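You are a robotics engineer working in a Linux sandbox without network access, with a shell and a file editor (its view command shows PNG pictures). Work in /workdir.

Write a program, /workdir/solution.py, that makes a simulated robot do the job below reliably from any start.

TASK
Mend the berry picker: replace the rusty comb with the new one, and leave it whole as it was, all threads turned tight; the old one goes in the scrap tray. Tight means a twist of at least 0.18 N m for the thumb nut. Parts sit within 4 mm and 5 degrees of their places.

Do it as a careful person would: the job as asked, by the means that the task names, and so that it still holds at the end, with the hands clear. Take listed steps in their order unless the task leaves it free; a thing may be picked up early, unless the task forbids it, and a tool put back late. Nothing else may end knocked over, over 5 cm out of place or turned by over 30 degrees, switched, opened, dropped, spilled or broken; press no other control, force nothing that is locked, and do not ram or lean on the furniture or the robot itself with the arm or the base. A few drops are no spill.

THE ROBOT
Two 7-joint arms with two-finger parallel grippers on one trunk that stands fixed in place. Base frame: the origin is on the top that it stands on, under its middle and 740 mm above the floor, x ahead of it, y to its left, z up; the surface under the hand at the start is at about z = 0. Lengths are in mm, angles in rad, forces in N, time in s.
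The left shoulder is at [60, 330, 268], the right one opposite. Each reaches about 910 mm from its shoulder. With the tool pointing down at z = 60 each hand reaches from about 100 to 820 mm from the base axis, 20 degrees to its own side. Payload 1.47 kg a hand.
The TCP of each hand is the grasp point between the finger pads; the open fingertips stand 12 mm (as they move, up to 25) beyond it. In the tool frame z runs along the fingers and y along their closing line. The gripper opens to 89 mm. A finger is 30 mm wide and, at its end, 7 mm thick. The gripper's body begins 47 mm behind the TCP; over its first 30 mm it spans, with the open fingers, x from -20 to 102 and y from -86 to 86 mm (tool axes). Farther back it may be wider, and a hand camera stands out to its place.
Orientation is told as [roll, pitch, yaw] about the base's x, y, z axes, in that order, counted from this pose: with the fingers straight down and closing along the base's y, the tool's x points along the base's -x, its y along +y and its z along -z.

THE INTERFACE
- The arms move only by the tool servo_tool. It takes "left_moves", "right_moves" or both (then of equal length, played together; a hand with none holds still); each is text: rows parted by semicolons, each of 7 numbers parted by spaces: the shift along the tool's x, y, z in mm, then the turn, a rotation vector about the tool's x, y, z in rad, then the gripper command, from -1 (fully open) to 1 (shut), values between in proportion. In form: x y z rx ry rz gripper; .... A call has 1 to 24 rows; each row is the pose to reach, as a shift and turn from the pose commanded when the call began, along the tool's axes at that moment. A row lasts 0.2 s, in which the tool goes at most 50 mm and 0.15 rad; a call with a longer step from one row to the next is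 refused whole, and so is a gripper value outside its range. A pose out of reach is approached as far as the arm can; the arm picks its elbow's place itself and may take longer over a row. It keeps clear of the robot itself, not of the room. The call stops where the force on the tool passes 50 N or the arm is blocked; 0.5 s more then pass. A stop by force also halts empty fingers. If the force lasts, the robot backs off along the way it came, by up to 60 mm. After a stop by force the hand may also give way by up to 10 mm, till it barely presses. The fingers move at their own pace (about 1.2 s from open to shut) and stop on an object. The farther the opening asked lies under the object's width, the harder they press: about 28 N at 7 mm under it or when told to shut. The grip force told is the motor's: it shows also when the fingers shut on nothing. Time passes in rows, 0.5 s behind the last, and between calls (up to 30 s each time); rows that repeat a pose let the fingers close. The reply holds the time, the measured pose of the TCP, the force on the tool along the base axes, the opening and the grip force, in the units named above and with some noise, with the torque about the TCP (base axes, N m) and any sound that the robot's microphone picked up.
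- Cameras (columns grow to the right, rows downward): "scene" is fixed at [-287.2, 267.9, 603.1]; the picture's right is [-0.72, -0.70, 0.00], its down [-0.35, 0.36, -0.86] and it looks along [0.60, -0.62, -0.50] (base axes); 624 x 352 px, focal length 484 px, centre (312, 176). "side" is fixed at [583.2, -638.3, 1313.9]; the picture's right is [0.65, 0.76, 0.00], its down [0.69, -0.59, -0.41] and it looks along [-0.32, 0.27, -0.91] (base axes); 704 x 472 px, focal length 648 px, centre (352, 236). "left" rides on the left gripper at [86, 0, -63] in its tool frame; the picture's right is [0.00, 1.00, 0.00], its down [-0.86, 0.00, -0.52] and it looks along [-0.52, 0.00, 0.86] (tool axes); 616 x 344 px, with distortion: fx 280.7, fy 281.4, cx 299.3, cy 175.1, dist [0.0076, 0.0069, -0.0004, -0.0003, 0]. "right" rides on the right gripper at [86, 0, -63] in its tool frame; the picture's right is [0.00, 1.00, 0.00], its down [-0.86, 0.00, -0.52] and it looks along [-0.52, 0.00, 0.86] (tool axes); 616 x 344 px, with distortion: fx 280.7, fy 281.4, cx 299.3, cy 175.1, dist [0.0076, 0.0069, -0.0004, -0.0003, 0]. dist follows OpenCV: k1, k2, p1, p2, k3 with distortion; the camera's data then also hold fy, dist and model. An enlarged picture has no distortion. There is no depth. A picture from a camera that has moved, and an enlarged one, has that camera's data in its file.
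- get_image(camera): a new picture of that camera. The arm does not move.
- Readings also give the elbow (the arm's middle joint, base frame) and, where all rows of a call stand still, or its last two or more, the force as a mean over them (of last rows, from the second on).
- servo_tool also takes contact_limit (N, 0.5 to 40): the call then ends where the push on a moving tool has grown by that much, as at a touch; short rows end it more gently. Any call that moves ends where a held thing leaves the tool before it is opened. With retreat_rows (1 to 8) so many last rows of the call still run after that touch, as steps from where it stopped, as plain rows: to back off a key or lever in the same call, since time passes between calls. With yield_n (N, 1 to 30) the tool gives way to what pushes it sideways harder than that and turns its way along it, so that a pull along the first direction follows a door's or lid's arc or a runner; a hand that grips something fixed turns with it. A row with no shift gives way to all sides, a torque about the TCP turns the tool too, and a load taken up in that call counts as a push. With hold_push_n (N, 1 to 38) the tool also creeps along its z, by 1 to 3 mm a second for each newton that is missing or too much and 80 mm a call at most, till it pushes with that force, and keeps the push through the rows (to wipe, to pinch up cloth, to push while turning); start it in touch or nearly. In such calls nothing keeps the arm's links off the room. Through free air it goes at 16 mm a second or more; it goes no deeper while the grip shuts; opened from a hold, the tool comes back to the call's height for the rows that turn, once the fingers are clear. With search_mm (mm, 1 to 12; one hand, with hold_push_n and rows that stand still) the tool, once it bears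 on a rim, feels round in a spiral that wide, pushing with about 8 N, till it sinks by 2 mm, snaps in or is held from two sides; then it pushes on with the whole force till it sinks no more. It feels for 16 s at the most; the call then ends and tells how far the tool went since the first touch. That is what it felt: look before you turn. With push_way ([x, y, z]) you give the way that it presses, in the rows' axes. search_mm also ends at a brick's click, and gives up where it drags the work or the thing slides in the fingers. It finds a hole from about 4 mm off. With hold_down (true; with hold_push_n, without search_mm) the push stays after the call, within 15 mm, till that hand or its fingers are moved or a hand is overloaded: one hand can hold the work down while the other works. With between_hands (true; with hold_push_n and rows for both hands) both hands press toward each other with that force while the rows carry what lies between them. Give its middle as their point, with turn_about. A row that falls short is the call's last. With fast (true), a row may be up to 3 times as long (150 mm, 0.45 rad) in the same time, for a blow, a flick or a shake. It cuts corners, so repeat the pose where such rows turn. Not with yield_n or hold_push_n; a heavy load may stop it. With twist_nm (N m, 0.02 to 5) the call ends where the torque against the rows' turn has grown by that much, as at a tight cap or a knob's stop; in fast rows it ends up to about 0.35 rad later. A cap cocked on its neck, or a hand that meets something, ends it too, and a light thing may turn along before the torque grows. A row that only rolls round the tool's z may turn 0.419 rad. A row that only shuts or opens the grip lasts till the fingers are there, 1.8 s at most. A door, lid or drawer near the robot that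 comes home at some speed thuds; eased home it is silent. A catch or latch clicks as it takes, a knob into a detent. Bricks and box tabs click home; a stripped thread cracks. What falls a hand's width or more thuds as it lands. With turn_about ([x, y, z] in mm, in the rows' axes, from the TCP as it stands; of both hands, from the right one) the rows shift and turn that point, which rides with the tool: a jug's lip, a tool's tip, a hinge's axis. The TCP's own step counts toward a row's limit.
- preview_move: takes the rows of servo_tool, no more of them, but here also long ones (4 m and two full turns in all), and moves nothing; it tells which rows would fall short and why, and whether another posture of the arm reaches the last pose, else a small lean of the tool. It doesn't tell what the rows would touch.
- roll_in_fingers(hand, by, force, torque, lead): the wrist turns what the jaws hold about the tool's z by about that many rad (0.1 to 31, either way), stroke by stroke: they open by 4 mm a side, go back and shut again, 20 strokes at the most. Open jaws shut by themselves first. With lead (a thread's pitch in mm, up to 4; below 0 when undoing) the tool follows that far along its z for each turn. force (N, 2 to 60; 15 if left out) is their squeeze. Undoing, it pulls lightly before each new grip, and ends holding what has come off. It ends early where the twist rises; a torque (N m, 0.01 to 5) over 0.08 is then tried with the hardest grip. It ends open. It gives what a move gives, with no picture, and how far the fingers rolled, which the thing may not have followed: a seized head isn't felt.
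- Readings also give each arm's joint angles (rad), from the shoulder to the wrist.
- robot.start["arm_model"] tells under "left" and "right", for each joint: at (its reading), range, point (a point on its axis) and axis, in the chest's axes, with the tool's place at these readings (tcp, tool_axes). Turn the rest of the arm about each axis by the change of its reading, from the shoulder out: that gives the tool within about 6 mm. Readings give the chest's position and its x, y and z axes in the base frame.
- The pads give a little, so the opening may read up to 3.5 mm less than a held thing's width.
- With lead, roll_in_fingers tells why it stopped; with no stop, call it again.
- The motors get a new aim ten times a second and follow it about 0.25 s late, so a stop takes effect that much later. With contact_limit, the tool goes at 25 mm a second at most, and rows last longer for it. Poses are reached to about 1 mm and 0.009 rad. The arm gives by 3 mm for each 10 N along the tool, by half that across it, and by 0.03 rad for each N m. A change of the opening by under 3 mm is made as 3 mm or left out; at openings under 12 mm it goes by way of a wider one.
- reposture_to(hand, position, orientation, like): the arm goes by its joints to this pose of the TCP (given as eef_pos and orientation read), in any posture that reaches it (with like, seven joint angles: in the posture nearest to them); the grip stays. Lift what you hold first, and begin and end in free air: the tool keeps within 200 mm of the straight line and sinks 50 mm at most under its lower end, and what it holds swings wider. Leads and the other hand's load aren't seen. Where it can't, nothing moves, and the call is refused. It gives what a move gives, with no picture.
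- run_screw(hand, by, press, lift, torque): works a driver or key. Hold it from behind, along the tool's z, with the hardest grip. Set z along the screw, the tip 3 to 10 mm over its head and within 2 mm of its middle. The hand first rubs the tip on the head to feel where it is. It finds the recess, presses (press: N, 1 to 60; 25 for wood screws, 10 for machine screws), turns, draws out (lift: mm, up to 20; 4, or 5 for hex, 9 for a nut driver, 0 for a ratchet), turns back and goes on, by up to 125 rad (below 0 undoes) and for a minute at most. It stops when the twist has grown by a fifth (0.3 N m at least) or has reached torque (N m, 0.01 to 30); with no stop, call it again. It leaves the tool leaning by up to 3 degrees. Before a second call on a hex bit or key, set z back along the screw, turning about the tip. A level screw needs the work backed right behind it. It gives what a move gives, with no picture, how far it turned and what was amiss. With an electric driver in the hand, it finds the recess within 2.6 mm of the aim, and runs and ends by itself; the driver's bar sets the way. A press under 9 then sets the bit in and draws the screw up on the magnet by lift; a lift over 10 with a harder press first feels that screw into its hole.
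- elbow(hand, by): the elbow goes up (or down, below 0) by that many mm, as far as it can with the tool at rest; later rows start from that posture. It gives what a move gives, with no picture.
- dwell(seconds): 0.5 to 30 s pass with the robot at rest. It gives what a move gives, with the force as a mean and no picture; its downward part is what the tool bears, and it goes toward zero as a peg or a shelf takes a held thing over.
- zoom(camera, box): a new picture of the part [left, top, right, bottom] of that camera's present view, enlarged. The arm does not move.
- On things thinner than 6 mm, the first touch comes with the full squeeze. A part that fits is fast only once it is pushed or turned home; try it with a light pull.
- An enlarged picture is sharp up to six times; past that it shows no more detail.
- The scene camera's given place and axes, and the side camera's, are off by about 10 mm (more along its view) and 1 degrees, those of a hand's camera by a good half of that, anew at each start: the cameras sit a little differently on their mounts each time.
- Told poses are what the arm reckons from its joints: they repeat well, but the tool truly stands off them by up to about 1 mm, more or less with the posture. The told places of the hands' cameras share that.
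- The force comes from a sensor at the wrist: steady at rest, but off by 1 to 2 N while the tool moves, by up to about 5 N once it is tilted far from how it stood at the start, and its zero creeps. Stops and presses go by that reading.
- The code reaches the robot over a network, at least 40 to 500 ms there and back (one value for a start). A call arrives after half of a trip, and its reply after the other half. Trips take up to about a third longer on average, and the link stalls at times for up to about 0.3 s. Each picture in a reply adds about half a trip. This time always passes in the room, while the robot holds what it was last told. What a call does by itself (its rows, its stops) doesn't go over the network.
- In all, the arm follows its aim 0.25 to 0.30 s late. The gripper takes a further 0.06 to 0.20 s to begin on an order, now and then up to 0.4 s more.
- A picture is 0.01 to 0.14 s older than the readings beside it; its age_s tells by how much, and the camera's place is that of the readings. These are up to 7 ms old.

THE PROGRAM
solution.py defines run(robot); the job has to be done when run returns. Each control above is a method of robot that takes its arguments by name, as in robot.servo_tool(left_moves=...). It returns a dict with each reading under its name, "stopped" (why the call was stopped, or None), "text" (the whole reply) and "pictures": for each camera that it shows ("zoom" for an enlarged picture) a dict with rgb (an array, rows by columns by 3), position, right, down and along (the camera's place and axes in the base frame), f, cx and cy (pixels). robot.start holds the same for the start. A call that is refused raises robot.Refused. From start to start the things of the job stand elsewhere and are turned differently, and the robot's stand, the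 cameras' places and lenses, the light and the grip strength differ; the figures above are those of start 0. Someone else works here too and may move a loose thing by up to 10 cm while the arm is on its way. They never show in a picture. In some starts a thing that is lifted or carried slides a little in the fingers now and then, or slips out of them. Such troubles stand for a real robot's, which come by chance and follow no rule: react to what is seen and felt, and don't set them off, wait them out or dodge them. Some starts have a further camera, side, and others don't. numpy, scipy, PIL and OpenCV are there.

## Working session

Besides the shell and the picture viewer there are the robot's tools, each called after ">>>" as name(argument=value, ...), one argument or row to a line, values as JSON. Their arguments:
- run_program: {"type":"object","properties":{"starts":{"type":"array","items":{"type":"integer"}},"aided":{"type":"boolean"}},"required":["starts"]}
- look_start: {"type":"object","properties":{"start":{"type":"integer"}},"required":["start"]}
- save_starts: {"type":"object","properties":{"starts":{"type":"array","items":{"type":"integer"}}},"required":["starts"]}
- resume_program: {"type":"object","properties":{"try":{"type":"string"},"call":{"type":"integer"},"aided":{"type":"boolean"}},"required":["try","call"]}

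Start 0 reads:
time_s: 0.0
left_eef_pos: [499.0, -15.6, 318.6]
left_orientation: [0.0, 0.0, 0.002]
left_force: [0.0, 0.0, 0.0]
left_ft_torque: [0.0, 0.0, 0.0]
left_width: 88.7
left_finger_force: 0.0
left_joint angles: [0.372, 0.302, 0.365, 1.417, -0.106, 1.442, -2.405]
left_elbow: [178.2, 263.9, 533.0]
right_eef_pos: [383.8, -475.5, 350.9]
right_orientation: [0.002, 0.002, -0.002]
right_force: [0.0, 0.0, 0.0]
right_ft_torque: [0.0, 0.0, 0.0]
right_width: 88.7
right_finger_force: 0.0
right_joint angles: [-1.052, -0.48, 0.478, 2.086, 0.215, 1.492, 2.503]
right_elbow: [33.9, -235.9, 549.0]
chest position: [0.0, 0.1, 268.1]
chest axes: [[1.0, 0.0, 0.0], [0.0, 1.0, 0.0], [0.0, 0.0, 1.0]]
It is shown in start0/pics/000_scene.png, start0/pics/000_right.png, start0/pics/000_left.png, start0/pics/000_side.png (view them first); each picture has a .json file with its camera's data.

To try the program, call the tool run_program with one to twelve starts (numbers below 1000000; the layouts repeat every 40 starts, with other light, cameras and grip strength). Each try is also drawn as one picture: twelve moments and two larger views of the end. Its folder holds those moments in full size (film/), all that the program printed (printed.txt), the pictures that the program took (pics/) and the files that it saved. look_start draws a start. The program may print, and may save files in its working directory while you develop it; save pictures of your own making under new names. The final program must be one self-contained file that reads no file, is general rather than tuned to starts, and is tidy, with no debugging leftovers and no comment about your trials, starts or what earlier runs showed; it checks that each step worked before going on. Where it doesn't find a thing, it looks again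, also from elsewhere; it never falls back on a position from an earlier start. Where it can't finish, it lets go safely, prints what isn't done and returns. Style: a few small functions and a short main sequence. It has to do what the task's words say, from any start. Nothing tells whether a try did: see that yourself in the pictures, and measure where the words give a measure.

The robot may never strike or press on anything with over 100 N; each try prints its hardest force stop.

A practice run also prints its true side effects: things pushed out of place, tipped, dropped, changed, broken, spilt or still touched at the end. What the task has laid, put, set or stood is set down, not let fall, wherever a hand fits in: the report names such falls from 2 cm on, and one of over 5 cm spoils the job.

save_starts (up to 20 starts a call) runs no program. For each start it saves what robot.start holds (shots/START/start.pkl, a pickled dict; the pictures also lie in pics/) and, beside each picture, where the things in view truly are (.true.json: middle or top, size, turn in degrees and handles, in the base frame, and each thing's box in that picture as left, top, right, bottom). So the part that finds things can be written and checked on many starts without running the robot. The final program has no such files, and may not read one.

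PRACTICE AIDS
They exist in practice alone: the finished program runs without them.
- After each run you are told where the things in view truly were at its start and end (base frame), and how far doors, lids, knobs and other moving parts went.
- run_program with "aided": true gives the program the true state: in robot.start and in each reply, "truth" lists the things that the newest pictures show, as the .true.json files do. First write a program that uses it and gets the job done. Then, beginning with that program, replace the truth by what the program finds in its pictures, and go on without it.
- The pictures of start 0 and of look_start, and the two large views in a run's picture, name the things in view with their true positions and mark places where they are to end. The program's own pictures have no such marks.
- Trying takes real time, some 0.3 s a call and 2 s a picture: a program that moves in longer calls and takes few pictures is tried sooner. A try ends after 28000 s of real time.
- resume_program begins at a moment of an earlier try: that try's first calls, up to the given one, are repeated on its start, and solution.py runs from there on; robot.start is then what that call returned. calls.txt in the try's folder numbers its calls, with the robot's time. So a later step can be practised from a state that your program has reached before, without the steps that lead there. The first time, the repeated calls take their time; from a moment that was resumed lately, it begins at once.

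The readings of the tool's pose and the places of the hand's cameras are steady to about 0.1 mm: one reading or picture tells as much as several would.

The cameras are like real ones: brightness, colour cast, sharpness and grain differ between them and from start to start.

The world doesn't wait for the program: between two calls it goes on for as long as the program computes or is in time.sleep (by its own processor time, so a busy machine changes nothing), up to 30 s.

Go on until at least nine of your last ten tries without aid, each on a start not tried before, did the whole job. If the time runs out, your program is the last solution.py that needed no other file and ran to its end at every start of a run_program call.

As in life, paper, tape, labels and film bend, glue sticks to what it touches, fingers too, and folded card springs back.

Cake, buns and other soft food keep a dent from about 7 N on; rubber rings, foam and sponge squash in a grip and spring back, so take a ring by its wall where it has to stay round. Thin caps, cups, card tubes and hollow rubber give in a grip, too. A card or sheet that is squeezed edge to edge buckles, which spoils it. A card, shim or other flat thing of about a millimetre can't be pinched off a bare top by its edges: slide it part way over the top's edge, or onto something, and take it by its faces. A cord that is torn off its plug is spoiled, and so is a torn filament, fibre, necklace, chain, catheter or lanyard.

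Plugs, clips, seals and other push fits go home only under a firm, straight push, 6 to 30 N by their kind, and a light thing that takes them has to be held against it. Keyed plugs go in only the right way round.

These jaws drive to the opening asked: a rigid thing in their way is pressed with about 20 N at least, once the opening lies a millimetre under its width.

```bash
cd /workdir; ls -laR . | head -50; cat start0/pics/*.json; nproc; free -g; python3 -V; pip list 2>/dev/null
```

```text
.:
total 16
drwxr-xr-x  4 agent agent 4096 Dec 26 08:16 .
drwxr-xr-x 22 root  root  4096 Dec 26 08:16 ..
drwxr-xr-x  2 agent agent 4096 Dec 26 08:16 pics
drwxr-xr-x  3 agent agent 4096 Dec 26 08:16 start0

./pics:
total 8
drwxr-xr-x 2 agent agent 4096 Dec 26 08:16 .
drwxr-xr-x 4 agent agent 4096 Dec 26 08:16 ..

./start0:
total 12
drwxr-xr-x 3 agent agent 4096 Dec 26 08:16 .
drwxr-xr-x 4 agent agent 4096 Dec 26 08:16 ..
drwxr-xr-x 2 agent agent 4096 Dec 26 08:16 pics

./start0/pics:
total 1424
drwxr-xr-x 2 agent agent   4096 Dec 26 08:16 .
drwxr-xr-x 3 agent agent   4096 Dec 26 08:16 ..
-rw-r--r-- 1 agent agent    271 Jan  1  1970 000_left.json
-rw-r--r-- 1 agent agent 266996 Jan  1  1970 000_left.png
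-rw-r--r-- 1 agent agent    272 Jan  1  1970 000_right.json
-rw-r--r-- 1 agent agent 246168 Jan  1  1970 000_right.png
-rw-r--r-- 1 agent agent    196 Jan  1  1970 000_scene.json
-rw-r--r-- 1 agent agent 327900 Jan  1  1970 000_scene.png
-rw-r--r-- 1 agent agent    195 Jan  1  1970 000_side.json
-rw-r--r-- 1 agent agent 578208 Jan  1  1970 000_side.png
{"position": [412.9, -14.5, 380.9], "right": [-0.0018, 1.0, 0.0009], "down": [0.8564, 0.0011, 0.5163], "along": [0.5163, 0.0018, -0.8564], "f": 280.7, "cx": 299.3, "cy": 175.1, "fy": 281.4, "dist": [0.0076, 0.0069, -0.0004, -0.0003, 0], "model": "radial", "age_s": 0.038}{"position": [297.2, -475.2, 414.3], "right": [0.0008, 1.0, 0.0014], "down": [0.8567, -0.0013, 0.5158], "along": [0.5158, 0.0008, -0.8567], "f": 280.7, "cx": 299.3, "cy": 175.1, "fy": 281.4, "dist": [0.0076, 0.0069, -0.0004, -0.0003, 0], "model": "radial", "age_s": 0.042}{"position": [-287.2, 267.9, 603.1], "right": [-0.7172, -0.6968, 0.0], "down": [-0.3509, 0.3612, -0.8639], "along": [0.602, -0.6197, -0.5036], "f": 483.6, "cx": 312.0, "cy": 176.0, "age_s": 0.031}{"position": [583.2, -638.3, 1313.9], "right": [0.6472, 0.7623, 0.0], "down": [0.6938, -0.589, -0.4143], "along": [-0.3158, 0.2681, -0.9101], "f": 648.4, "cx": 352.0, "cy": 236.0, "age_s": 0.026}2
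               total        used        free      shared  buff/cache   available
Mem:               3           0           3           0           0           3
Swap:              0           0           0
Python 3.13.15
```

View /workdir/start0/pics/000_scene.png

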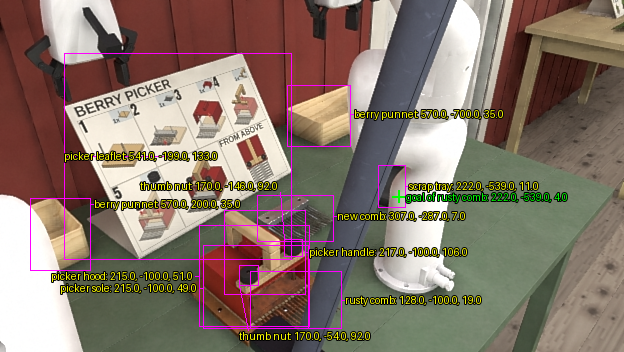

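View /workdir/start0/pics/000_right.png

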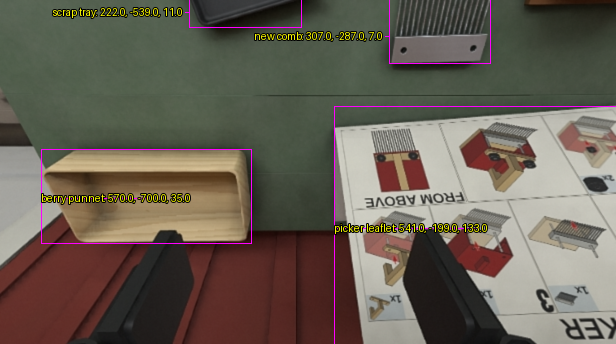

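View /workdir/start0/pics/000_left.png

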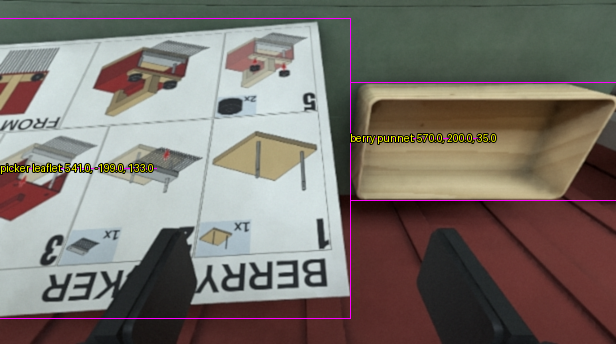

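View /workdir/start0/pics/000_side.png

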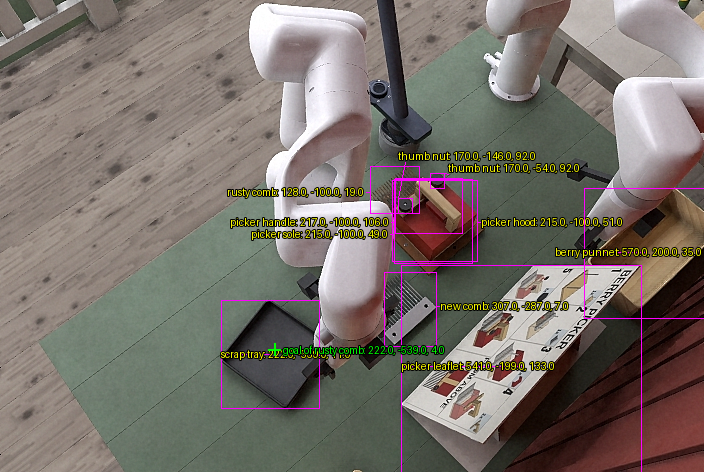

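>>> save_starts(
  starts=[0,1,2,3,4,5,6,7,8,9,10,11,12,13,14,15,16,17,18,19],
)

```text
shots/0: start.pkl, pics/000_scene.true.json, pics/000_right.true.json, pics/000_left.true.json, pics/000_side.true.json
shots/1: start.pkl, pics/000_scene.true.json, pics/000_right.true.json, pics/000_left.true.json, pics/000_side.true.json
shots/2: start.pkl, pics/000_scene.true.json, pics/000_right.true.json, pics/000_left.true.json, pics/000_side.true.json
shots/3: start.pkl, pics/000_scene.true.json, pics/000_right.true.json, pics/000_left.true.json, pics/000_side.true.json
shots/4: start.pkl, pics/000_scene.true.json, pics/000_right.true.json, pics/000_left.true.json, pics/000_side.true.json
shots/5: start.pkl, pics/000_scene.true.json, pics/000_right.true.json, pics/000_left.true.json, pics/000_side.true.json
shots/6: start.pkl, pics/000_scene.true.json, pics/000_right.true.json, pics/000_left.true.json, pics/000_side.true.json
shots/7: start.pkl, pics/000_scene.true.json, pics/000_right.true.json, pics/000_left.true.json, pics/000_side.true.json
shots/8: start.pkl, pics/000_scene.true.json, pics/000_right.true.json, pics/000_left.true.json, pics/000_side.true.json
shots/9: start.pkl, pics/000_scene.true.json, pics/000_right.true.json, pics/000_left.true.json, pics/000_side.true.json
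shots/10: start.pkl, pics/000_scene.true.json, pics/000_right.true.json, pics/000_left.true.json, pics/000_side.true.json
shots/11: start.pkl, pics/000_scene.true.json, pics/000_right.true.json, pics/000_left.true.json, pics/000_side.true.json
shots/12: start.pkl, pics/000_scene.true.json, pics/000_right.true.json, pics/000_left.true.json, pics/000_side.true.json
shots/13: start.pkl, pics/000_scene.true.json, pics/000_right.true.json, pics/000_left.true.json, pics/000_side.true.json
shots/14: start.pkl, pics/000_scene.true.json, pics/000_right.true.json, pics/000_left.true.json, pics/000_side.true.json
shots/15: start.pkl, pics/000_scene.true.json, pics/000_right.true.json, pics/000_left.true.json, pics/000_side.true.json
shots/16: start.pkl, pics/000_scene.true.json, pics/000_right.true.json, pics/000_left.true.json, pics/000_side.true.json
shots/17: start.pkl, pics/000_scene.true.json, pics/000_right.true.json, pics/000_left.true.json, pics/000_side.true.json
shots/18: start.pkl, pics/000_scene.true.json, pics/000_right.true.json, pics/000_left.true.json, pics/000_side.true.json
shots/19: start.pkl, pics/000_scene.true.json, pics/000_right.true.json, pics/000_left.true.json, pics/000_side.true.json
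```

>>> look_start(
  start=1,
)

```text
time_s: 0.0
left_eef_pos: [412.0, 506.3, 299.3]
left_orientation: [0.0, 0.0, 0.0]
left_force: [0.0, 0.0, 0.0]
left_ft_torque: [0.0, 0.0, 0.0]
left_width: 88.8
left_finger_force: 0.0
left_joint angles: [-0.703, -0.295, 0.208, 2.131, 0.063, 1.3, 2.621]
left_elbow: [40.0, 299.0, 563.0]
right_eef_pos: [317.2, 40.5, 372.8]
right_orientation: [0.0, 0.002, 0.002]
right_force: [0.0, 0.0, 0.0]
right_ft_torque: [0.0, 0.0, 0.0]
right_width: 88.8
right_finger_force: 0.1
right_joint angles: [0.88, -0.082, 0.079, 1.717, 0.007, 1.506, -2.185]
right_elbow: [75.0, -306.1, 564.1]
chest position: [0.0, -0.1, 268.0]
chest axes: [[1.0, 0.0, 0.0], [0.0, 1.0, 0.0], [0.0, 0.0, 1.0]]
pictures: runs/002_start1/pics/000_scene.png, runs/002_start1/pics/000_right.png, runs/002_start1/pics/000_left.png, runs/002_start1/pics/000_side.png
```

>>> save_starts(
  starts=[20,21,22,23,24,25,26,27,28,29,30,31,32,33,34,35,36,37,38,39],
)

```text
shots/20: start.pkl, pics/000_scene.true.json, pics/000_right.true.json, pics/000_left.true.json, pics/000_side.true.json
shots/21: start.pkl, pics/000_scene.true.json, pics/000_right.true.json, pics/000_left.true.json, pics/000_side.true.json
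shots/22: start.pkl, pics/000_scene.true.json, pics/000_right.true.json, pics/000_left.true.json, pics/000_side.true.json
shots/23: start.pkl, pics/000_scene.true.json, pics/000_right.true.json, pics/000_left.true.json, pics/000_side.true.json
shots/24: start.pkl, pics/000_scene.true.json, pics/000_right.true.json, pics/000_left.true.json, pics/000_side.true.json
shots/25: start.pkl, pics/000_scene.true.json, pics/000_right.true.json, pics/000_left.true.json, pics/000_side.true.json
shots/26: start.pkl, pics/000_scene.true.json, pics/000_right.true.json, pics/000_left.true.json, pics/000_side.true.json
shots/27: start.pkl, pics/000_scene.true.json, pics/000_right.true.json, pics/000_left.true.json, pics/000_side.true.json
shots/28: start.pkl, pics/000_scene.true.json, pics/000_right.true.json, pics/000_left.true.json, pics/000_side.true.json
shots/29: start.pkl, pics/000_scene.true.json, pics/000_right.true.json, pics/000_left.true.json, pics/000_side.true.json
shots/30: start.pkl, pics/000_scene.true.json, pics/000_right.true.json, pics/000_left.true.json, pics/000_side.true.json
shots/31: start.pkl, pics/000_scene.true.json, pics/000_right.true.json, pics/000_left.true.json, pics/000_side.true.json
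shots/32: start.pkl, pics/000_scene.true.json, pics/000_right.true.json, pics/000_left.true.json, pics/000_side.true.json
shots/33: start.pkl, pics/000_scene.true.json, pics/000_right.true.json, pics/000_left.true.json, pics/000_side.true.json
shots/34: start.pkl, pics/000_scene.true.json, pics/000_right.true.json, pics/000_left.true.json, pics/000_side.true.json
shots/35: start.pkl, pics/000_scene.true.json, pics/000_right.true.json, pics/000_left.true.json, pics/000_side.true.json
shots/36: start.pkl, pics/000_scene.true.json, pics/000_right.true.json, pics/000_left.true.json, pics/000_side.true.json
shots/37: start.pkl, pics/000_scene.true.json, pics/000_right.true.json, pics/000_left.true.json, pics/000_side.true.json
shots/38: start.pkl, pics/000_scene.true.json, pics/000_right.true.json, pics/000_left.true.json, pics/000_side.true.json
shots/39: start.pkl, pics/000_scene.true.json, pics/000_right.true.json, pics/000_left.true.json, pics/000_side.true.json
```

```bash
cd /workdir; cat shots/0/pics/000_side.true.json; echo; cat shots/0/pics/000_scene.true.json; python3 -c "
import pickle
d=pickle.load(open('shots/0/start.pkl','rb'))
for k,v in d.items():
    if k!='pictures': print(k,repr(v))
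for k,v in d['pictures'].items(): print(k,{a:(b if a!='rgb' else b.shape) for a,b in v.items()})
"; python3 -c "
import cv2, scipy, numpy, PIL; print(cv2.__version__, scipy.__version__, numpy.__version__, PIL.__version__)"; python3 -c "import matplotlib"; which gcc
```

```text
{"time_s": 0.0, "things": [{"name": "new comb", "centre": [307.0, -287.0, 7.0], "size": [120.0, 115.0, 14.0], "yaw": -89.0, "tilt": 0, "foot_top_z": [-1.0, 14.0], "box": [384, 272, 436, 346]}, {"name": "picker hood", "centre": [215.0, -100.0, 51.0], "size": [130.0, 126.0, 78.0], "yaw": -90.0, "tilt": 0, "foot_top_z": [12.0, 90.0], "box": [392, 180, 477, 261]}, {"name": "picker handle", "centre": [217.0, -100.0, 106.0], "size": [124.0, 118.0, 64.0], "yaw": -90.0, "tilt": 0, "foot_top_z": [74.0, 138.0], "box": [395, 178, 462, 233]}, {"name": "thumb nut", "centre": [170.0, -54.0, 92.0], "size": [29.0, 29.0, 17.0], "yaw": -90.0, "tilt": 0, "foot_top_z": [84.0, 101.0], "box": [430, 173, 444, 188]}, {"name": "thumb nut", "centre": [170.0, -146.0, 92.0], "size": [29.0, 29.0, 17.0], "yaw": -90.0, "tilt": 0, "foot_top_z": [84.0, 101.0], "box": [398, 198, 412, 213]}, {"name": "rusty comb", "centre": [128.0, -100.0, 19.0], "size": [120.0, 115.0, 14.0], "yaw": -90.0, "tilt": 0, "foot_top_z": [12.0, 26.0], "box": [370, 166, 419, 213]}, {"name": "scrap tray", "top": [222.0, -539.0, 4.0], "size": [150.0, 160.0], "yaw": -76.0}, {"name": "picker leaflet", "centre": [541.0, -199.0, 133.0], "size": [420.0, 193.0, 265.0], "yaw": -86.0, "tilt": 0, "foot_top_z": [0.0, 265.0], "box": [401, 265, 641, 472]}, {"name": "berry punnet", "centre": [570.0, 200.0, 35.0], "size": [280.0, 140.0, 70.0], "yaw": -90.0, "tilt": 0, "foot_top_z": [0.0, 70.0], "box": [584, 188, 704, 318]}, {"name": "scrap tray", "centre": [222.0, -539.0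, 11.0], "size": [160.0, 170.0, 22.0], "yaw": -76.0, "tilt": 0, "foot_top_z": [0.0, 22.0], "box": [221, 300, 319, 408]}, {"name": "picker sole", "centre": [215.0, -100.0, 49.0], "size": [130.0, 126.0, 97.0], "yaw": -90.0, "tilt": 0, "foot_top_z": [0.0, 97.0], "box": [394, 179, 472, 263]}, {"name": "berry punnet", "centre": [570.0, -700.0, 35.0], "size": [280.0, 140.0, 70.0], "yaw": -90.0, "tilt": 0, "foot_top_z": [0.0, 70.0]}]}
{"time_s": 0.0, "things": [{"name": "new comb", "centre": [307.0, -287.0, 7.0], "size": [120.0, 115.0, 14.0], "yaw": -89.0, "tilt": 0, "foot_top_z": [-1.0, 14.0], "box": [257, 195, 333, 241]}, {"name": "picker hood", "centre": [215.0, -100.0, 51.0], "size": [130.0, 126.0, 78.0], "yaw": -90.0, "tilt": 0, "foot_top_z": [12.0, 90.0], "box": [199, 225, 309, 326]}, {"name": "picker handle", "centre": [217.0, -100.0, 106.0], "size": [124.0, 118.0, 64.0], "yaw": -90.0, "tilt": 0, "foot_top_z": [74.0, 138.0], "box": [224, 210, 305, 294]}, {"name": "thumb nut", "centre": [170.0, -54.0, 92.0], "size": [29.0, 29.0, 17.0], "yaw": -90.0, "tilt": 0, "foot_top_z": [84.0, 101.0], "box": [239, 265, 258, 285]}, {"name": "thumb nut", "centre": [170.0, -146.0, 92.0], "size": [29.0, 29.0, 17.0], "yaw": -90.0, "tilt": 0, "foot_top_z": [84.0, 101.0], "box": [284, 239, 302, 256]}, {"name": "rusty comb", "centre": [128.0, -100.0, 19.0], "size": [120.0, 115.0, 14.0], "yaw": -90.0, "tilt": 0, "foot_top_z": [12.0, 26.0], "box": [250, 271, 341, 328]}, {"name": "scrap tray", "top": [222.0, -539.0, 4.0], "size": [150.0, 160.0], "yaw": -76.0}, {"name": "picker leaflet", "centre": [541.0, -199.0, 133.0], "size": [420.0, 193.0, 265.0], "yaw": -86.0, "tilt": 0, "foot_top_z": [0.0, 265.0], "box": [64, 53, 291, 259]}, {"name": "berry punnet", "centre": [570.0, 200.0, 35.0], "size": [280.0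, 140.0, 70.0], "yaw": -90.0, "tilt": 0, "foot_top_z": [0.0, 70.0], "box": [30, 198, 90, 270]}, {"name": "scrap tray", "centre": [222.0, -539.0, 11.0], "size": [160.0, 170.0, 22.0], "yaw": -76.0, "tilt": 0, "foot_top_z": [0.0, 22.0], "box": [378, 165, 405, 207]}, {"name": "picker sole", "centre": [215.0, -100.0, 49.0], "size": [130.0, 126.0, 97.0], "yaw": -90.0, "tilt": 0, "foot_top_z": [0.0, 97.0], "box": [203, 245, 308, 328]}, {"name": "berry punnet", "centre": [570.0, -700.0, 35.0], "size": [280.0, 140.0, 70.0], "yaw": -90.0, "tilt": 0, "foot_top_z": [0.0, 70.0], "box": [287, 85, 350, 146]}]}stopped None
text 'time_s: 0.0\nleft_eef_pos: [499.0, -15.6, 318.6]\nleft_orientation: [0.0, 0.0, 0.002]\nleft_force: [0.0, 0.0, 0.0]\nleft_ft_torque: [0.0, 0.0, 0.0]\nleft_width: 88.7\nleft_finger_force: 0.0\nleft_joint angles: [0.372, 0.302, 0.365, 1.417, -0.106, 1.442, -2.405]\nleft_elbow: [178.2, 263.9, 533.0]\nright_eef_pos: [383.8, -475.5, 350.9]\nright_orientation: [0.002, 0.002, -0.002]\nright_force: [0.0, 0.0, 0.0]\nright_ft_torque: [0.0, 0.0, 0.0]\nright_width: 88.7\nright_finger_force: 0.0\nright_joint angles: [-1.052, -0.48, 0.478, 2.086, 0.215, 1.492, 2.503]\nright_elbow: [33.9, -235.9, 549.0]\nchest position: [0.0, 0.1, 268.1]\nchest axes: [[1.0, 0.0, 0.0], [0.0, 1.0, 0.0], [0.0, 0.0, 1.0]]'
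time_s 0.0
left_eef_pos [499.0, -15.6, 318.6]
left_orientation [0.0, 0.0, 0.002]
left_force [0.0, 0.0, 0.0]
left_ft_torque [0.0, 0.0, 0.0]
left_width 88.7
left_finger_force 0.0
left_joint angles [0.372, 0.302, 0.365, 1.417, -0.106, 1.442, -2.405]
left_elbow [178.2, 263.9, 533.0]
right_eef_pos [383.8, -475.5, 350.9]
right_orientation [0.002, 0.002, -0.002]
right_force [0.0, 0.0, 0.0]
right_ft_torque [0.0, 0.0, 0.0]
right_width 88.7
right_finger_force 0.0
right_joint angles [-1.052, -0.48, 0.478, 2.086, 0.215, 1.492, 2.503]
right_elbow [33.9, -235.9, 549.0]
chest position [0.0, 0.1, 268.1]
chest axes [[1.0, 0.0, 0.0], [0.0, 1.0, 0.0], [0.0, 0.0, 1.0]]
arm_model {'left': {'at': [0.37245, 0.30229, 0.36425, 1.41703, -0.10699, 1.44234, -2.40506], 'range': [[-3.05433, 3.05433], [-2.02458, 2.05949], [-3.05433, 3.05433], [-0.05236, 3.15905], [-3.05433, 3.05433], [-1.65806, 3.10669], [-3.05433, 3.05433]], 'point': [[60.0, 330.0, 0.0], [60.0, 330.0, 0.0], [141.2, 298.3, 279.8], [178.1, 263.8, 265.1], [442.8, 35.4, 297.5], [442.8, 35.4, 297.5], [499.1, -15.5, 200.4]], 'axis': [[0.0, 0.0, -1.0], [0.3639, 0.9314, 0.0], [-0.2773, 0.1083, -0.9547], [0.6569, 0.7465, -0.1061], [-0.7354, 0.6653, 0.1287], [0.6709, 0.7416, -0.0001], [0.0006, -0.0003, 1.0]], 'slides': [False, False, False, False, False, False, False], 'tcp': [499.0, -15.5, 50.6], 'tool_axes': [[-1.0, -0.0011, 0.0006], [-0.0011, 1.0, 0.0003], [-0.0006, 0.0003, -1.0]]}, 'right': {'at': [-1.05243, -0.48014, 0.47735, 2.08514, 0.21485, 1.49295, 2.50333], 'range': [[-3.05433, 3.05433], [-2.02458, 2.05949], [-3.05433, 3.05433], [-0.05236, 3.15905], [-3.05433, 3.05433], [-1.65806, 3.10669], [-3.05433, 3.05433]], 'point': [[60.0, -330.0, 0.0], [60.0, -330.0, 0.0], [-7.1, -212.4, 259.9], [34.4, -236.4, 281.4], [323.0, -430.5, 329.8], [323.0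, -430.5, 329.8], [383.9, -475.8, 232.7]], 'axis': [[0.0, 0.0, 1.0], [0.8686, 0.4955, 0.0], [-0.2289, 0.4012, 0.8869], [0.5695, 0.7941, -0.2122], [0.7999, -0.5949, -0.0792], [0.5968, 0.8024, 0.0003], [-0.0009, 0.001, -1.0]], 'slides': [False, False, False, False, False, False, False], 'tcp': [383.8, -475.6, 82.9], 'tool_axes': [[-1.0, 0.0013, 0.0009], [0.0013, 1.0, 0.001], [-0.0009, 0.001, -1.0]]}}
scene {'position': array([-287.2,  267.9,  603.1]), 'right': array([-0.7172, -0.6968,  0.    ]), 'down': array([-0.3509,  0.3612, -0.8639]), 'along': array([ 0.602 , -0.6197, -0.5036]), 'f': 483.6, 'cx': 312.0, 'cy': 176.0, 'age_s': 0.031, 'rgb': (352, 624, 3)}
right {'position': array([ 297.2, -475.2,  414.3]), 'right': array([8.0e-04, 1.0e+00, 1.4e-03]), 'down': array([ 0.8567, -0.0013,  0.5158]), 'along': array([ 5.158e-01,  8.000e-04, -8.567e-01]), 'f': 280.7, 'cx': 299.3, 'cy': 175.1, 'fy': 281.4, 'dist': array([ 0.0076,  0.0069, -0.0004, -0.0003,  0.    ]), 'model': 'radial', 'age_s': 0.042, 'rgb': (344, 616, 3)}
left {'position': array([412.9, -14.5, 380.9]), 'right': array([-1.8e-03,  1.0e+00,  9.0e-04]), 'down': array([0.8564, 0.0011, 0.5163]), 'along': array([ 0.5163,  0.0018, -0.8564]), 'f': 280.7, 'cx': 299.3, 'cy': 175.1, 'fy': 281.4, 'dist': array([ 0.0076,  0.0069, -0.0004, -0.0003,  0.    ]), 'model': 'radial', 'age_s': 0.038, 'rgb': (344, 616, 3)}
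side {'position': array([ 583.2, -638.3, 1313.9]), 'right': array([0.6472, 0.7623, 0.    ]), 'down': array([ 0.6938, -0.589 , -0.4143]), 'along': array([-0.3158,  0.2681, -0.9101]), 'f': 648.4, 'cx': 352.0, 'cy': 236.0, 'age_s': 0.026, 'rgb': (472, 704, 3)}
4.12.0 1.16.1 2.3.5 12.3.0Traceback (most recent call last):
  File "<string>", line 1, in <module>
    import matplotlib
ModuleNotFoundError: No module named 'matplotlib'
which: no gcc in (/usr/local/sbin:/usr/local/bin:/usr/sbin:/usr/bin:/sbin:/bin)
```

View /workdir/runs/002_start1/pics/000_scene.png

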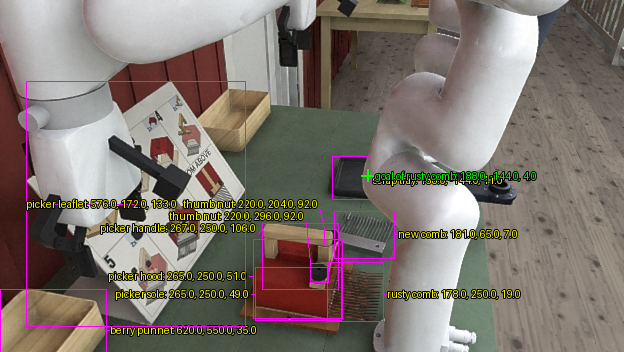

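View /workdir/runs/002_start1/pics/000_side.png

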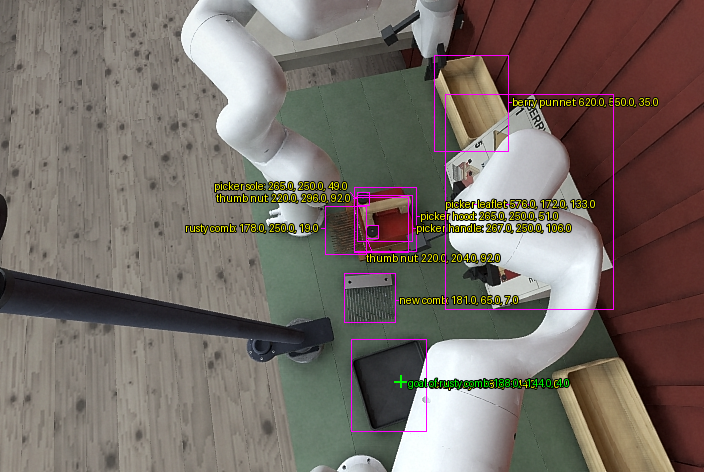

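```bash
cd /workdir; cat > tab.py <<'E'
import json,glob,pickle
def truth(s):
    th={}
    for f in sorted(glob.glob(f'shots/{s}/pics/*.true.json')):
        for t in json.load(open(f))['things']:
            if 'centre' in t:
                th[(t['name'],tuple(t['centre']))]=t
    return list(th.values())
if __name__=='__main__':
  for s in range(40):
    T=truth(s)
    d=pickle.load(open(f'shots/{s}/start.pkl','rb'))
    def g(n): return ' '.join('(%d,%d,%d|%d)'%(*t['centre'],t['yaw']) for t in T if t['name']==n)
    print(s,'sole',g('picker sole'),'new',g('new comb'),'tray',g('scrap tray'),'leaf',g('picker leaflet'),'nuts',g('thumb nut'),'pun',g('berry punnet'))
    print('     L',d['left_eef_pos'],'R',d['right_eef_pos'],list(d['pictures']),d['chest position'], set(t['name'] for t in T)-{'picker sole','new comb','scrap tray','picker leaflet','thumb nut','berry punnet','rusty comb','picker hood','picker handle'}, [t['size'] for t in T if t['name'] in('picker sole','new comb')])
E
python3 tab.py
```

```text
0 sole (215,-100,49|-90) new (307,-287,7|-89) tray (222,-539,11|-76) leaf (541,-199,133|-86) nuts (170,-54,92|-90) (170,-146,92|-90) pun (570,200,35|-90) (570,-700,35|-90)
     L [499.0, -15.6, 318.6] R [383.8, -475.5, 350.9] ['scene', 'right', 'left', 'side'] [0.0, 0.1, 268.1] set() [[120.0, 115.0, 14.0], [130.0, 126.0, 97.0]]
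1 sole (265,250,49|-90) new (181,65,7|-9) tray (188,-144,11|-87) leaf (576,172,133|-92) nuts (220,296,92|-90) (220,204,92|-90) pun (620,550,35|-90)
     L [412.0, 506.3, 299.3] R [317.2, 40.5, 372.8] ['scene', 'right', 'left', 'side'] [0.0, -0.1, 268.0] set() [[120.0, 115.0, 14.0], [130.0, 126.0, 97.0]]
2 sole (215,-100,49|-90) new (314,-296,7|117) tray (263,-524,11|-71) leaf (548,-174,133|-93) nuts (170,-54,92|-90) (170,-146,92|-90) pun 
     L [318.4, -34.7, 377.7] R [356.9, -397.0, 322.0] ['scene', 'right', 'left', 'side'] [0.0, -0.0, 268.0] set() [[120.0, 115.0, 14.0], [130.0, 126.0, 97.0]]
3 sole (265,250,49|-90) new (214,70,7|89) tray  leaf (537,115,133|-102) nuts (220,296,92|-90) (220,204,92|-90) pun (620,550,35|-90)
     L [358.4, 531.0, 377.2] R [390.9, 24.6, 365.6] ['scene', 'right', 'left', 'side'] [0.1, 0.0, 268.0] set() [[120.0, 115.0, 14.0], [130.0, 126.0, 97.0]]
4 sole (265,250,49|-90) new (228,88,7|-99) tray (188,-129,11|-75) leaf (512,125,133|-90) nuts (220,296,92|-90) (220,204,92|-90) pun (620,550,35|-90)
     L [400.7, 445.3, 285.2] R [386.5, 63.5, 310.7] ['scene', 'right', 'left', 'side'] [-0.1, -0.0, 268.1] set() [[120.0, 115.0, 14.0], [130.0, 126.0, 97.0]]
5 sole (265,250,49|-90) new (240,55,7|-159) tray (373,-173,11|-79) leaf (538,164,133|-99) nuts (220,296,92|-90) (220,204,92|-90) pun (620,550,35|-90)
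     L [422.0, 467.9, 289.0] R [389.8, 37.3, 337.4] ['scene', 'right', 'left', 'side'] [-0.0, -0.1, 268.0] set() [[120.0, 115.0, 14.0], [130.0, 126.0, 97.0]]
6 sole (265,250,49|-90) new (389,100,7|-81) tray (212,-120,11|-105) leaf (608,179,133|-93) nuts (220,296,92|-90) (220,204,92|-90) pun (620,550,35|-90)
     L [351.3, 535.8, 349.8] R [389.4, 41.7, 348.8] ['scene', 'right', 'left', 'side'] [-0.1, 0.0, 268.1] set() [[120.0, 115.0, 14.0], [130.0, 126.0, 97.0]]
7 sole (265,250,49|-90) new (226,70,7|140) tray (316,-179,11|-57) leaf (563,149,133|-91) nuts (220,296,92|-90) (220,204,92|-90) pun 
     L [308.9, 399.6, 377.4] R [389.2, 42.4, 288.3] ['scene', 'right', 'left', 'side'] [-0.0, -0.1, 268.2] set() [[120.0, 115.0, 14.0], [130.0, 126.0, 97.0]]
8 sole (215,-100,49|-90) new (218,-264,7|166) tray (95,-514,11|-123) leaf (445,-312,133|-82) nuts (170,-54,92|-90) (170,-146,92|-90) pun (570,-700,35|-90) (570,200,35|-90)
     L [453.6, -91.7, 289.2] R [405.3, -496.2, 271.0] ['scene', 'right', 'left', 'side'] [-0.0, -0.2, 267.9] set() [[120.0, 115.0, 14.0], [130.0, 126.0, 97.0]]
9 sole (265,250,49|-90) new (121,57,7|-1) tray (274,-160,11|-68) leaf (594,75,133|-86) nuts (220,296,92|-90) (220,204,92|-90) pun (620,550,35|-90)
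     L [412.3, 438.7, 355.3] R [462.4, 3.2, 291.9] ['scene', 'right', 'left', 'side'] [0.1, 0.0, 267.8] set() [[120.0, 115.0, 14.0], [130.0, 126.0, 97.0]]
10 sole (265,250,49|-90) new (179,95,7|-2) tray (269,-143,11|-90) leaf (553,68,133|-81) nuts (220,296,92|-90) (220,204,92|-90) pun (620,550,35|-90)
     L [394.7, 504.5, 278.2] R [462.5, 9.3, 364.0] ['scene', 'right', 'left', 'side'] [0.0, 0.2, 268.1] set() [[120.0, 115.0, 14.0], [130.0, 126.0, 97.0]]
11 sole  new (176,64,7|39) tray (286,-159,11|-89) leaf (580,102,133|-90) nuts (220,296,92|-90) (220,204,92|-90) pun (620,550,35|-90)
     L [433.0, 501.9, 344.9] R [462.6, 18.6, 361.2] ['scene', 'right', 'left', 'side'] [0.1, 0.1, 267.8] set() [[120.0, 115.0, 14.0]]
12 sole (265,250,49|-90) new (172,83,7|106) tray  leaf (562,154,133|-100) nuts (220,296,92|-90) (220,204,92|-90) pun 
     L [276.0, 426.5, 299.2] R [385.3, 71.8, 362.5] ['scene', 'right', 'left', 'side'] [-0.0, 0.1, 268.0] set() [[120.0, 115.0, 14.0], [130.0, 126.0, 97.0]]
13 sole (265,250,49|-90) new (307,81,7|-33) tray (228,-137,11|-98) leaf (557,112,133|-99) nuts (220,296,92|-90) (220,204,92|-90) pun (620,550,35|-90)
     L [407.8, 494.9, 328.9] R [390.4, 33.0, 353.1] ['scene', 'right', 'left', 'side'] [0.1, -0.1, 268.1] set() [[120.0, 115.0, 14.0], [130.0, 126.0, 97.0]]
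14 sole (215,-100,49|-90) new (257,-315,7|107) tray (236,-523,11|-71) leaf (536,-194,133|-93) nuts (170,-54,92|-90) (170,-146,92|-90) pun (570,-700,35|-90)
     L [386.9, -63.1, 340.2] R [424.2, -481.0, 363.7] ['scene', 'right', 'left', 'side'] [0.1, 0.0, 267.9] set() [[120.0, 115.0, 14.0], [130.0, 126.0, 97.0]]
15 sole (215,-100,49|-90) new (294,-286,7|-100) tray (299,-480,11|-112) leaf (534,-265,133|-87) nuts (170,-54,92|-90) (170,-146,92|-90) pun (570,-700,35|-90) (570,200,35|-90)
     L [389.6, -39.7, 285.1] R [423.7, -502.1, 333.5] ['scene', 'right', 'left', 'side'] [-0.2, -0.0, 268.0] set() [[120.0, 115.0, 14.0], [130.0, 126.0, 97.0]]
16 sole (215,-100,49|-90) new (198,-284,7|-71) tray (148,-520,11|-85) leaf (500,-221,133|-71) nuts (170,-54,92|-90) (170,-146,92|-90) pun (570,200,35|-90)
     L [462.4, -21.6, 290.4] R [380.6, -446.9, 361.0] ['scene', 'right', 'left', 'side'] [-0.0, 0.1, 267.9] set() [[120.0, 115.0, 14.0], [130.0, 126.0, 97.0]]
17 sole (215,-100,49|-90) new (195,-277,7|-20) tray (152,-534,11|-59) leaf (512,-239,133|-93) nuts (170,-54,92|-90) (170,-146,92|-90) pun (570,200,35|-90)
     L [388.5, -47.8, 311.6] R [186.6, -709.8, 365.3] ['scene', 'right', 'left', 'side'] [-0.1, 0.1, 268.0] set() [[120.0, 115.0, 14.0], [130.0, 126.0, 97.0]]
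18 sole (215,-100,49|-90) new (256,-269,7|119) tray (218,-512,11|-67) leaf (545,-309,133|-90) nuts (170,-54,92|-90) (170,-146,92|-90) pun (570,-700,35|-90)
     L [386.2, -66.4, 351.6] R [380.6, -515.7, 287.2] ['scene', 'right', 'left', 'side'] [0.0, 0.1, 267.9] set() [[120.0, 115.0, 14.0], [130.0, 126.0, 97.0]]
19 sole (215,-100,49|-90) new (237,-278,7|33) tray (176,-534,11|-122) leaf (543,-286,133|-86) nuts (170,-54,92|-90) (170,-146,92|-90) pun (570,200,35|-90) (570,-700,35|-90)
     L [386.4, -66.2, 307.6] R [392.9, -489.4, 362.3] ['scene', 'right', 'left', 'side'] [0.1, -0.0, 268.0] set() [[120.0, 115.0, 14.0], [130.0, 126.0, 97.0]]
20 sole (265,250,49|-90) new (182,90,7|-160) tray (275,-145,11|-117) leaf (588,101,133|-94) nuts (220,296,92|-90) (220,204,92|-90) pun (620,550,35|-90)
     L [433.9, 472.5, 300.2] R [390.3, 35.5, 349.2] ['scene', 'right', 'left', 'side'] [0.0, 0.0, 268.0] set() [[120.0, 115.0, 14.0], [130.0, 126.0, 97.0]]
21 sole (265,250,49|-90) new (130,91,7|73) tray (354,-180,11|-93) leaf (553,171,133|-89) nuts (220,296,92|-90) (220,204,92|-90) pun (620,550,35|-90)
     L [342.6, 416.6, 335.4] R [457.4, 69.7, 268.2] ['scene', 'right', 'left', 'side'] [-0.1, 0.0, 267.9] set() [[120.0, 115.0, 14.0], [130.0, 126.0, 97.0]]
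22 sole (265,250,49|-90) new (135,76,7|95) tray (197,-170,11|-86) leaf (536,78,133|-109) nuts (220,296,92|-90) (220,204,92|-90) pun (620,550,35|-90)
     L [363.2, 527.8, 360.9] R [389.8, 37.7, 295.6] ['scene', 'right', 'left', 'side'] [0.1, 0.2, 268.1] set() [[120.0, 115.0, 14.0], [130.0, 126.0, 97.0]]
23 sole (265,250,49|-90) new (174,69,7|-49) tray (272,-157,11|-84) leaf (551,58,133|-89) nuts (220,296,92|-90) (220,204,92|-90) pun (620,550,35|-90)
     L [380.9, 515.1, 315.8] R [462.2, 26.1, 334.1] ['scene', 'right', 'left', 'side'] [0.0, -0.1, 268.0] set() [[120.0, 115.0, 14.0], [130.0, 126.0, 97.0]]
24 sole (215,-100,49|-90) new (248,-267,7|-67) tray (222,-529,11|-89) leaf (467,-263,133|-83) nuts (170,-54,92|-90) (170,-146,92|-90) pun (570,-700,35|-90)
     L [319.0, -29.7, 377.6] R [385.5, -513.1, 350.0] ['scene', 'right', 'left', 'side'] [0.2, -0.1, 268.1] set() [[120.0, 115.0, 14.0], [130.0, 126.0, 97.0]]
25 sole (215,-100,49|-90) new (232,-297,7|153) tray (223,-502,11|-65) leaf (483,-205,133|-93) nuts (170,-54,92|-90) (170,-146,92|-90) pun (570,-700,35|-90) (570,200,35|-90)
     L [384.2, -76.9, 317.8] R [423.2, -500.9, 330.6] ['scene', 'right', 'left', 'side'] [0.0, -0.0, 268.0] set() [[120.0, 115.0, 14.0], [130.0, 126.0, 97.0]]
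26 sole (215,-100,49|-90) new (269,-283,7|-128) tray (208,-527,11|-106) leaf (539,-187,133|-94) nuts (170,-54,92|-90) (170,-146,92|-90) pun (570,-700,35|-90) (570,200,35|-90)
     L [389.4, -44.7, 334.9] R [439.4, -498.5, 375.1] ['scene', 'right', 'left', 'side'] [-0.1, -0.1, 268.1] set() [[120.0, 115.0, 14.0], [130.0, 126.0, 97.0]]
27 sole (215,-100,49|-90) new (238,-298,7|-160) tray (219,-503,11|-95) leaf (468,-319,133|-101) nuts (170,-54,92|-90) (170,-146,92|-90) pun (570,-700,35|-90)
     L [386.1, -65.0, 355.3] R [370.4, -518.8, 335.6] ['scene', 'right', 'left', 'side'] [0.1, -0.1, 268.0] set() [[120.0, 115.0, 14.0], [130.0, 126.0, 97.0]]
28 sole (215,-100,49|-90) new (307,-339,7|-41) tray (215,-538,11|-99) leaf (534,-325,133|-84) nuts (170,-54,92|-90) (170,-146,92|-90) pun (570,200,35|-90) (570,-700,35|-90)
     L [496.7, -31.8, 282.1] R [404.5, -463.9, 362.4] ['scene', 'right', 'left', 'side'] [0.0, -0.1, 267.9] set() [[120.0, 115.0, 14.0], [130.0, 126.0, 97.0]]
29 sole (265,250,49|-90) new (208,28,7|-35) tray (275,-179,11|-101) leaf (559,135,133|-79) nuts (220,296,92|-90) (220,204,92|-90) pun (620,550,35|-90)
     L [388.5, 509.6, 307.0] R [388.4, 45.7, 288.0] ['scene', 'right', 'left', 'side'] [0.0, 0.1, 268.1] set() [[120.0, 115.0, 14.0], [130.0, 126.0, 97.0]]
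30 sole (215,-100,49|-90) new (351,-266,7|-5) tray (269,-493,11|-56) leaf (550,-257,133|-90) nuts (170,-54,92|-90) (170,-146,92|-90) pun (570,200,35|-90) (570,-700,35|-90)
     L [456.2, -77.4, 282.4] R [348.8, -537.5, 345.0] ['scene', 'right', 'left', 'side'] [-0.0, 0.1, 267.9] set() [[120.0, 115.0, 14.0], [130.0, 126.0, 97.0]]
31 sole (215,-100,49|-90) new (240,-304,7|-153) tray (272,-532,11|-114) leaf (525,-195,133|-96) nuts (170,-54,92|-90) (170,-146,92|-90) pun (570,-700,35|-90)
     L [319.3, -29.2, 377.2] R [329.5, -508.9, 283.5] ['scene', 'right', 'left', 'side'] [0.1, -0.0, 267.9] set() [[120.0, 115.0, 14.0], [130.0, 126.0, 97.0]]
32 sole (215,-100,49|-90) new (242,-327,7|-55) tray (236,-530,11|-103) leaf (506,-199,133|-85) nuts (170,-54,92|-90) (170,-146,92|-90) pun (570,-700,35|-90) (570,200,35|-90)
     L [388.9, -45.7, 337.7] R [410.2, -516.8, 321.1] ['scene', 'right', 'left', 'side'] [0.1, -0.0, 267.9] set() [[120.0, 115.0, 14.0], [130.0, 126.0, 97.0]]
33 sole (215,-100,49|-90) new (272,-316,7|143) tray (172,-517,11|-103) leaf (509,-235,133|-80) nuts (170,-54,92|-90) (170,-146,92|-90) pun (570,-700,35|-90) (570,200,35|-90)
     L [391.2, -16.9, 370.9] R [410.2, -518.3, 345.8] ['scene', 'right', 'left', 'side'] [-0.0, 0.0, 268.0] set() [[120.0, 115.0, 14.0], [130.0, 126.0, 97.0]]
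34 sole (215,-100,49|-90) new (217,-300,7|51) tray (158,-496,11|-77) leaf (510,-278,133|-77) nuts (170,-54,92|-90) (170,-146,92|-90) pun (570,-700,35|-90) (570,200,35|-90)
     L [384.7, -73.1, 327.5] R [388.7, -447.1, 334.5] ['scene', 'right', 'left', 'side'] [0.1, 0.1, 267.9] set() [[120.0, 115.0, 14.0], [130.0, 126.0, 97.0]]
35 sole (265,250,49|-90) new (181,65,7|99) tray (262,-174,11|-101) leaf (519,108,133|-100) nuts (220,296,92|-90) (220,204,92|-90) pun 
     L [186.5, 710.0, 356.1] R [387.0, 60.5, 315.2] ['scene', 'right', 'left', 'side'] [0.1, -0.1, 268.1] set() [[120.0, 115.0, 14.0], [130.0, 126.0, 97.0]]
36 sole (215,-100,49|-90) new (257,-291,7|-45) tray (221,-535,11|-83) leaf (476,-300,133|-91) nuts (170,-54,92|-90) (170,-146,92|-90) pun (570,200,35|-90) (570,-700,35|-90)
     L [462.0, -23.7, 294.8] R [359.5, -530.8, 362.5] ['scene', 'right', 'left', 'side'] [0.0, -0.1, 267.9] set() [[120.0, 115.0, 14.0], [130.0, 126.0, 97.0]]
37 sole (215,-100,49|-90) new (245,-262,7|-18) tray (254,-515,11|-89) leaf (475,-257,133|-85) nuts (170,-54,92|-90) (170,-146,92|-90) pun (570,200,35|-90) (570,-700,35|-90)
     L [462.4, -11.8, 319.3] R [350.6, -508.2, 280.6] ['scene', 'right', 'left', 'side'] [0.0, -0.0, 268.0] set() [[120.0, 115.0, 14.0], [130.0, 126.0, 97.0]]
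38 sole (215,-100,49|-90) new (223,-266,7|178) tray (260,-490,11|-63) leaf (494,-326,133|-88) nuts (170,-54,92|-90) (170,-146,92|-90) pun 
     L [384.7, -74.3, 346.9] R [383.9, -399.9, 368.4] ['scene', 'right', 'left', 'side'] [0.1, 0.0, 268.1] set() [[120.0, 115.0, 14.0], [130.0, 126.0, 97.0]]
39 sole (215,-100,49|-90) new (228,-286,7|-70) tray (246,-505,11|-82) leaf (491,-311,133|-96) nuts (170,-54,92|-90) (170,-146,92|-90) pun (570,200,35|-90) (570,-700,35|-90)
     L [388.9, -43.9, 301.0] R [380.3, -460.5, 340.2] ['scene', 'right', 'left', 'side'] [0.0, -0.1, 268.1] set() [[120.0, 115.0, 14.0], [130.0, 126.0, 97.0]]
```

```bash
cd /workdir; mkdir -p dev; cat > dev/lib.py <<'E'
import numpy as np, pickle, math
from scipy.spatial.transform import Rotation as Rot
from PIL import Image
R0=np.diag([-1.,1.,-1.])
def rpy2R(o): return Rot.from_euler('xyz',o).as_matrix()@R0
def R2rpy(R): return Rot.from_matrix(R@R0).as_euler('xyz')
def ori(yaw=0,pitch=0,roll=0): return rpy2R([roll,pitch,yaw])
class Arm:
    def __init__(s,robot,hand):
        s.r=robot; s.h=hand; s.last=robot.start; s.grip=-1
    @property
    def p(s): return np.array(s.last[s.h+'_eef_pos'],float)
    @property
    def R(s): return rpy2R(s.last[s.h+'_orientation'])
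    def rows(s,p,R,step=40,rstep=0.14,grip=None):
        if grip is not None: s.grip=grip
        d=s.R.T@(np.array(p,float)-s.p); rv=Rot.from_matrix(s.R.T@R).as_rotvec()
        n=max(1,int(np.ceil(max(np.linalg.norm(d)/step,np.linalg.norm(rv)/rstep))))
        return [list(d*k/n)+list(rv*k/n)+[s.grip] for k in range(1,n+1)]
    def send(s,rows,**kw):
        t=';'.join(' '.join('%.4f'%v for v in r) for r in rows)
        s.last=s.r.servo_tool(**{s.h+'_moves':t},**kw); return s.last
    def go(s,p,R=None,grip=None,step=40,**kw):
        R=s.R if R is None else R
        while True:
            rows=s.rows(p,R,step=step,grip=grip)
            r=s.send(rows[:24],**kw)
            if len(rows)<=24 or r['stopped']: return r
def savepic(pic,name):
    Image.fromarray(pic['rgb']).save(name+'.png'); pickle.dump(pic,open(name+'.pkl','wb'))
E
cat dev/lib.py > solution.py; cat >> solution.py <<'E'
def run(robot):
    print(robot.start.keys())
    L=Arm(robot,'left'); Rr=Arm(robot,'right')
    r=robot.zoom(camera='scene',box=[60,50,300,260]); print(r['text']); savepic(r['pictures']['zoom'],'z_leaf_scene')
    print({k:v for k,v in r['pictures']['zoom'].items() if k!='rgb'}, r['pictures']['zoom']['rgb'].shape)
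    r=robot.zoom(camera='scene',box=[190,200,350,340]); savepic(r['pictures']['zoom'],'z_pick_scene')
    r=L.go([400,150,350]); print(r['text'], list(r['pictures']))
    r=Rr.go([400,-200,330],ori(0,-0.25)); print(r['text'])
    r=robot.get_image(camera='right'); savepic(r['pictures']['right'],'leaf')
    for i,b in enumerate([[100,0,310,170],[290,0,520,170],[100,110,310,280],[290,110,520,280]]):
        r=robot.zoom(camera='right',box=b); savepic(r['pictures']['zoom'],'z_leaf%d'%i)
    views=[([215,-100,260],ori(0,0.5)),([200,-100,200],ori(0,0)),([215,-100,200],ori(1.57,0)),([215,-200,160],ori(1.57,-0.4))]
    for i,(p,R) in enumerate(views):
        r=Rr.go(p,R); print(r['text'])
        r=robot.get_image(camera='right'); savepic(r['pictures']['right'],'v%d'%i)
        r=robot.zoom(camera='right',box=[150,30,450,330]); savepic(r['pictures']['zoom'],'zv%d'%i)
E
```

```text
(no output)
```

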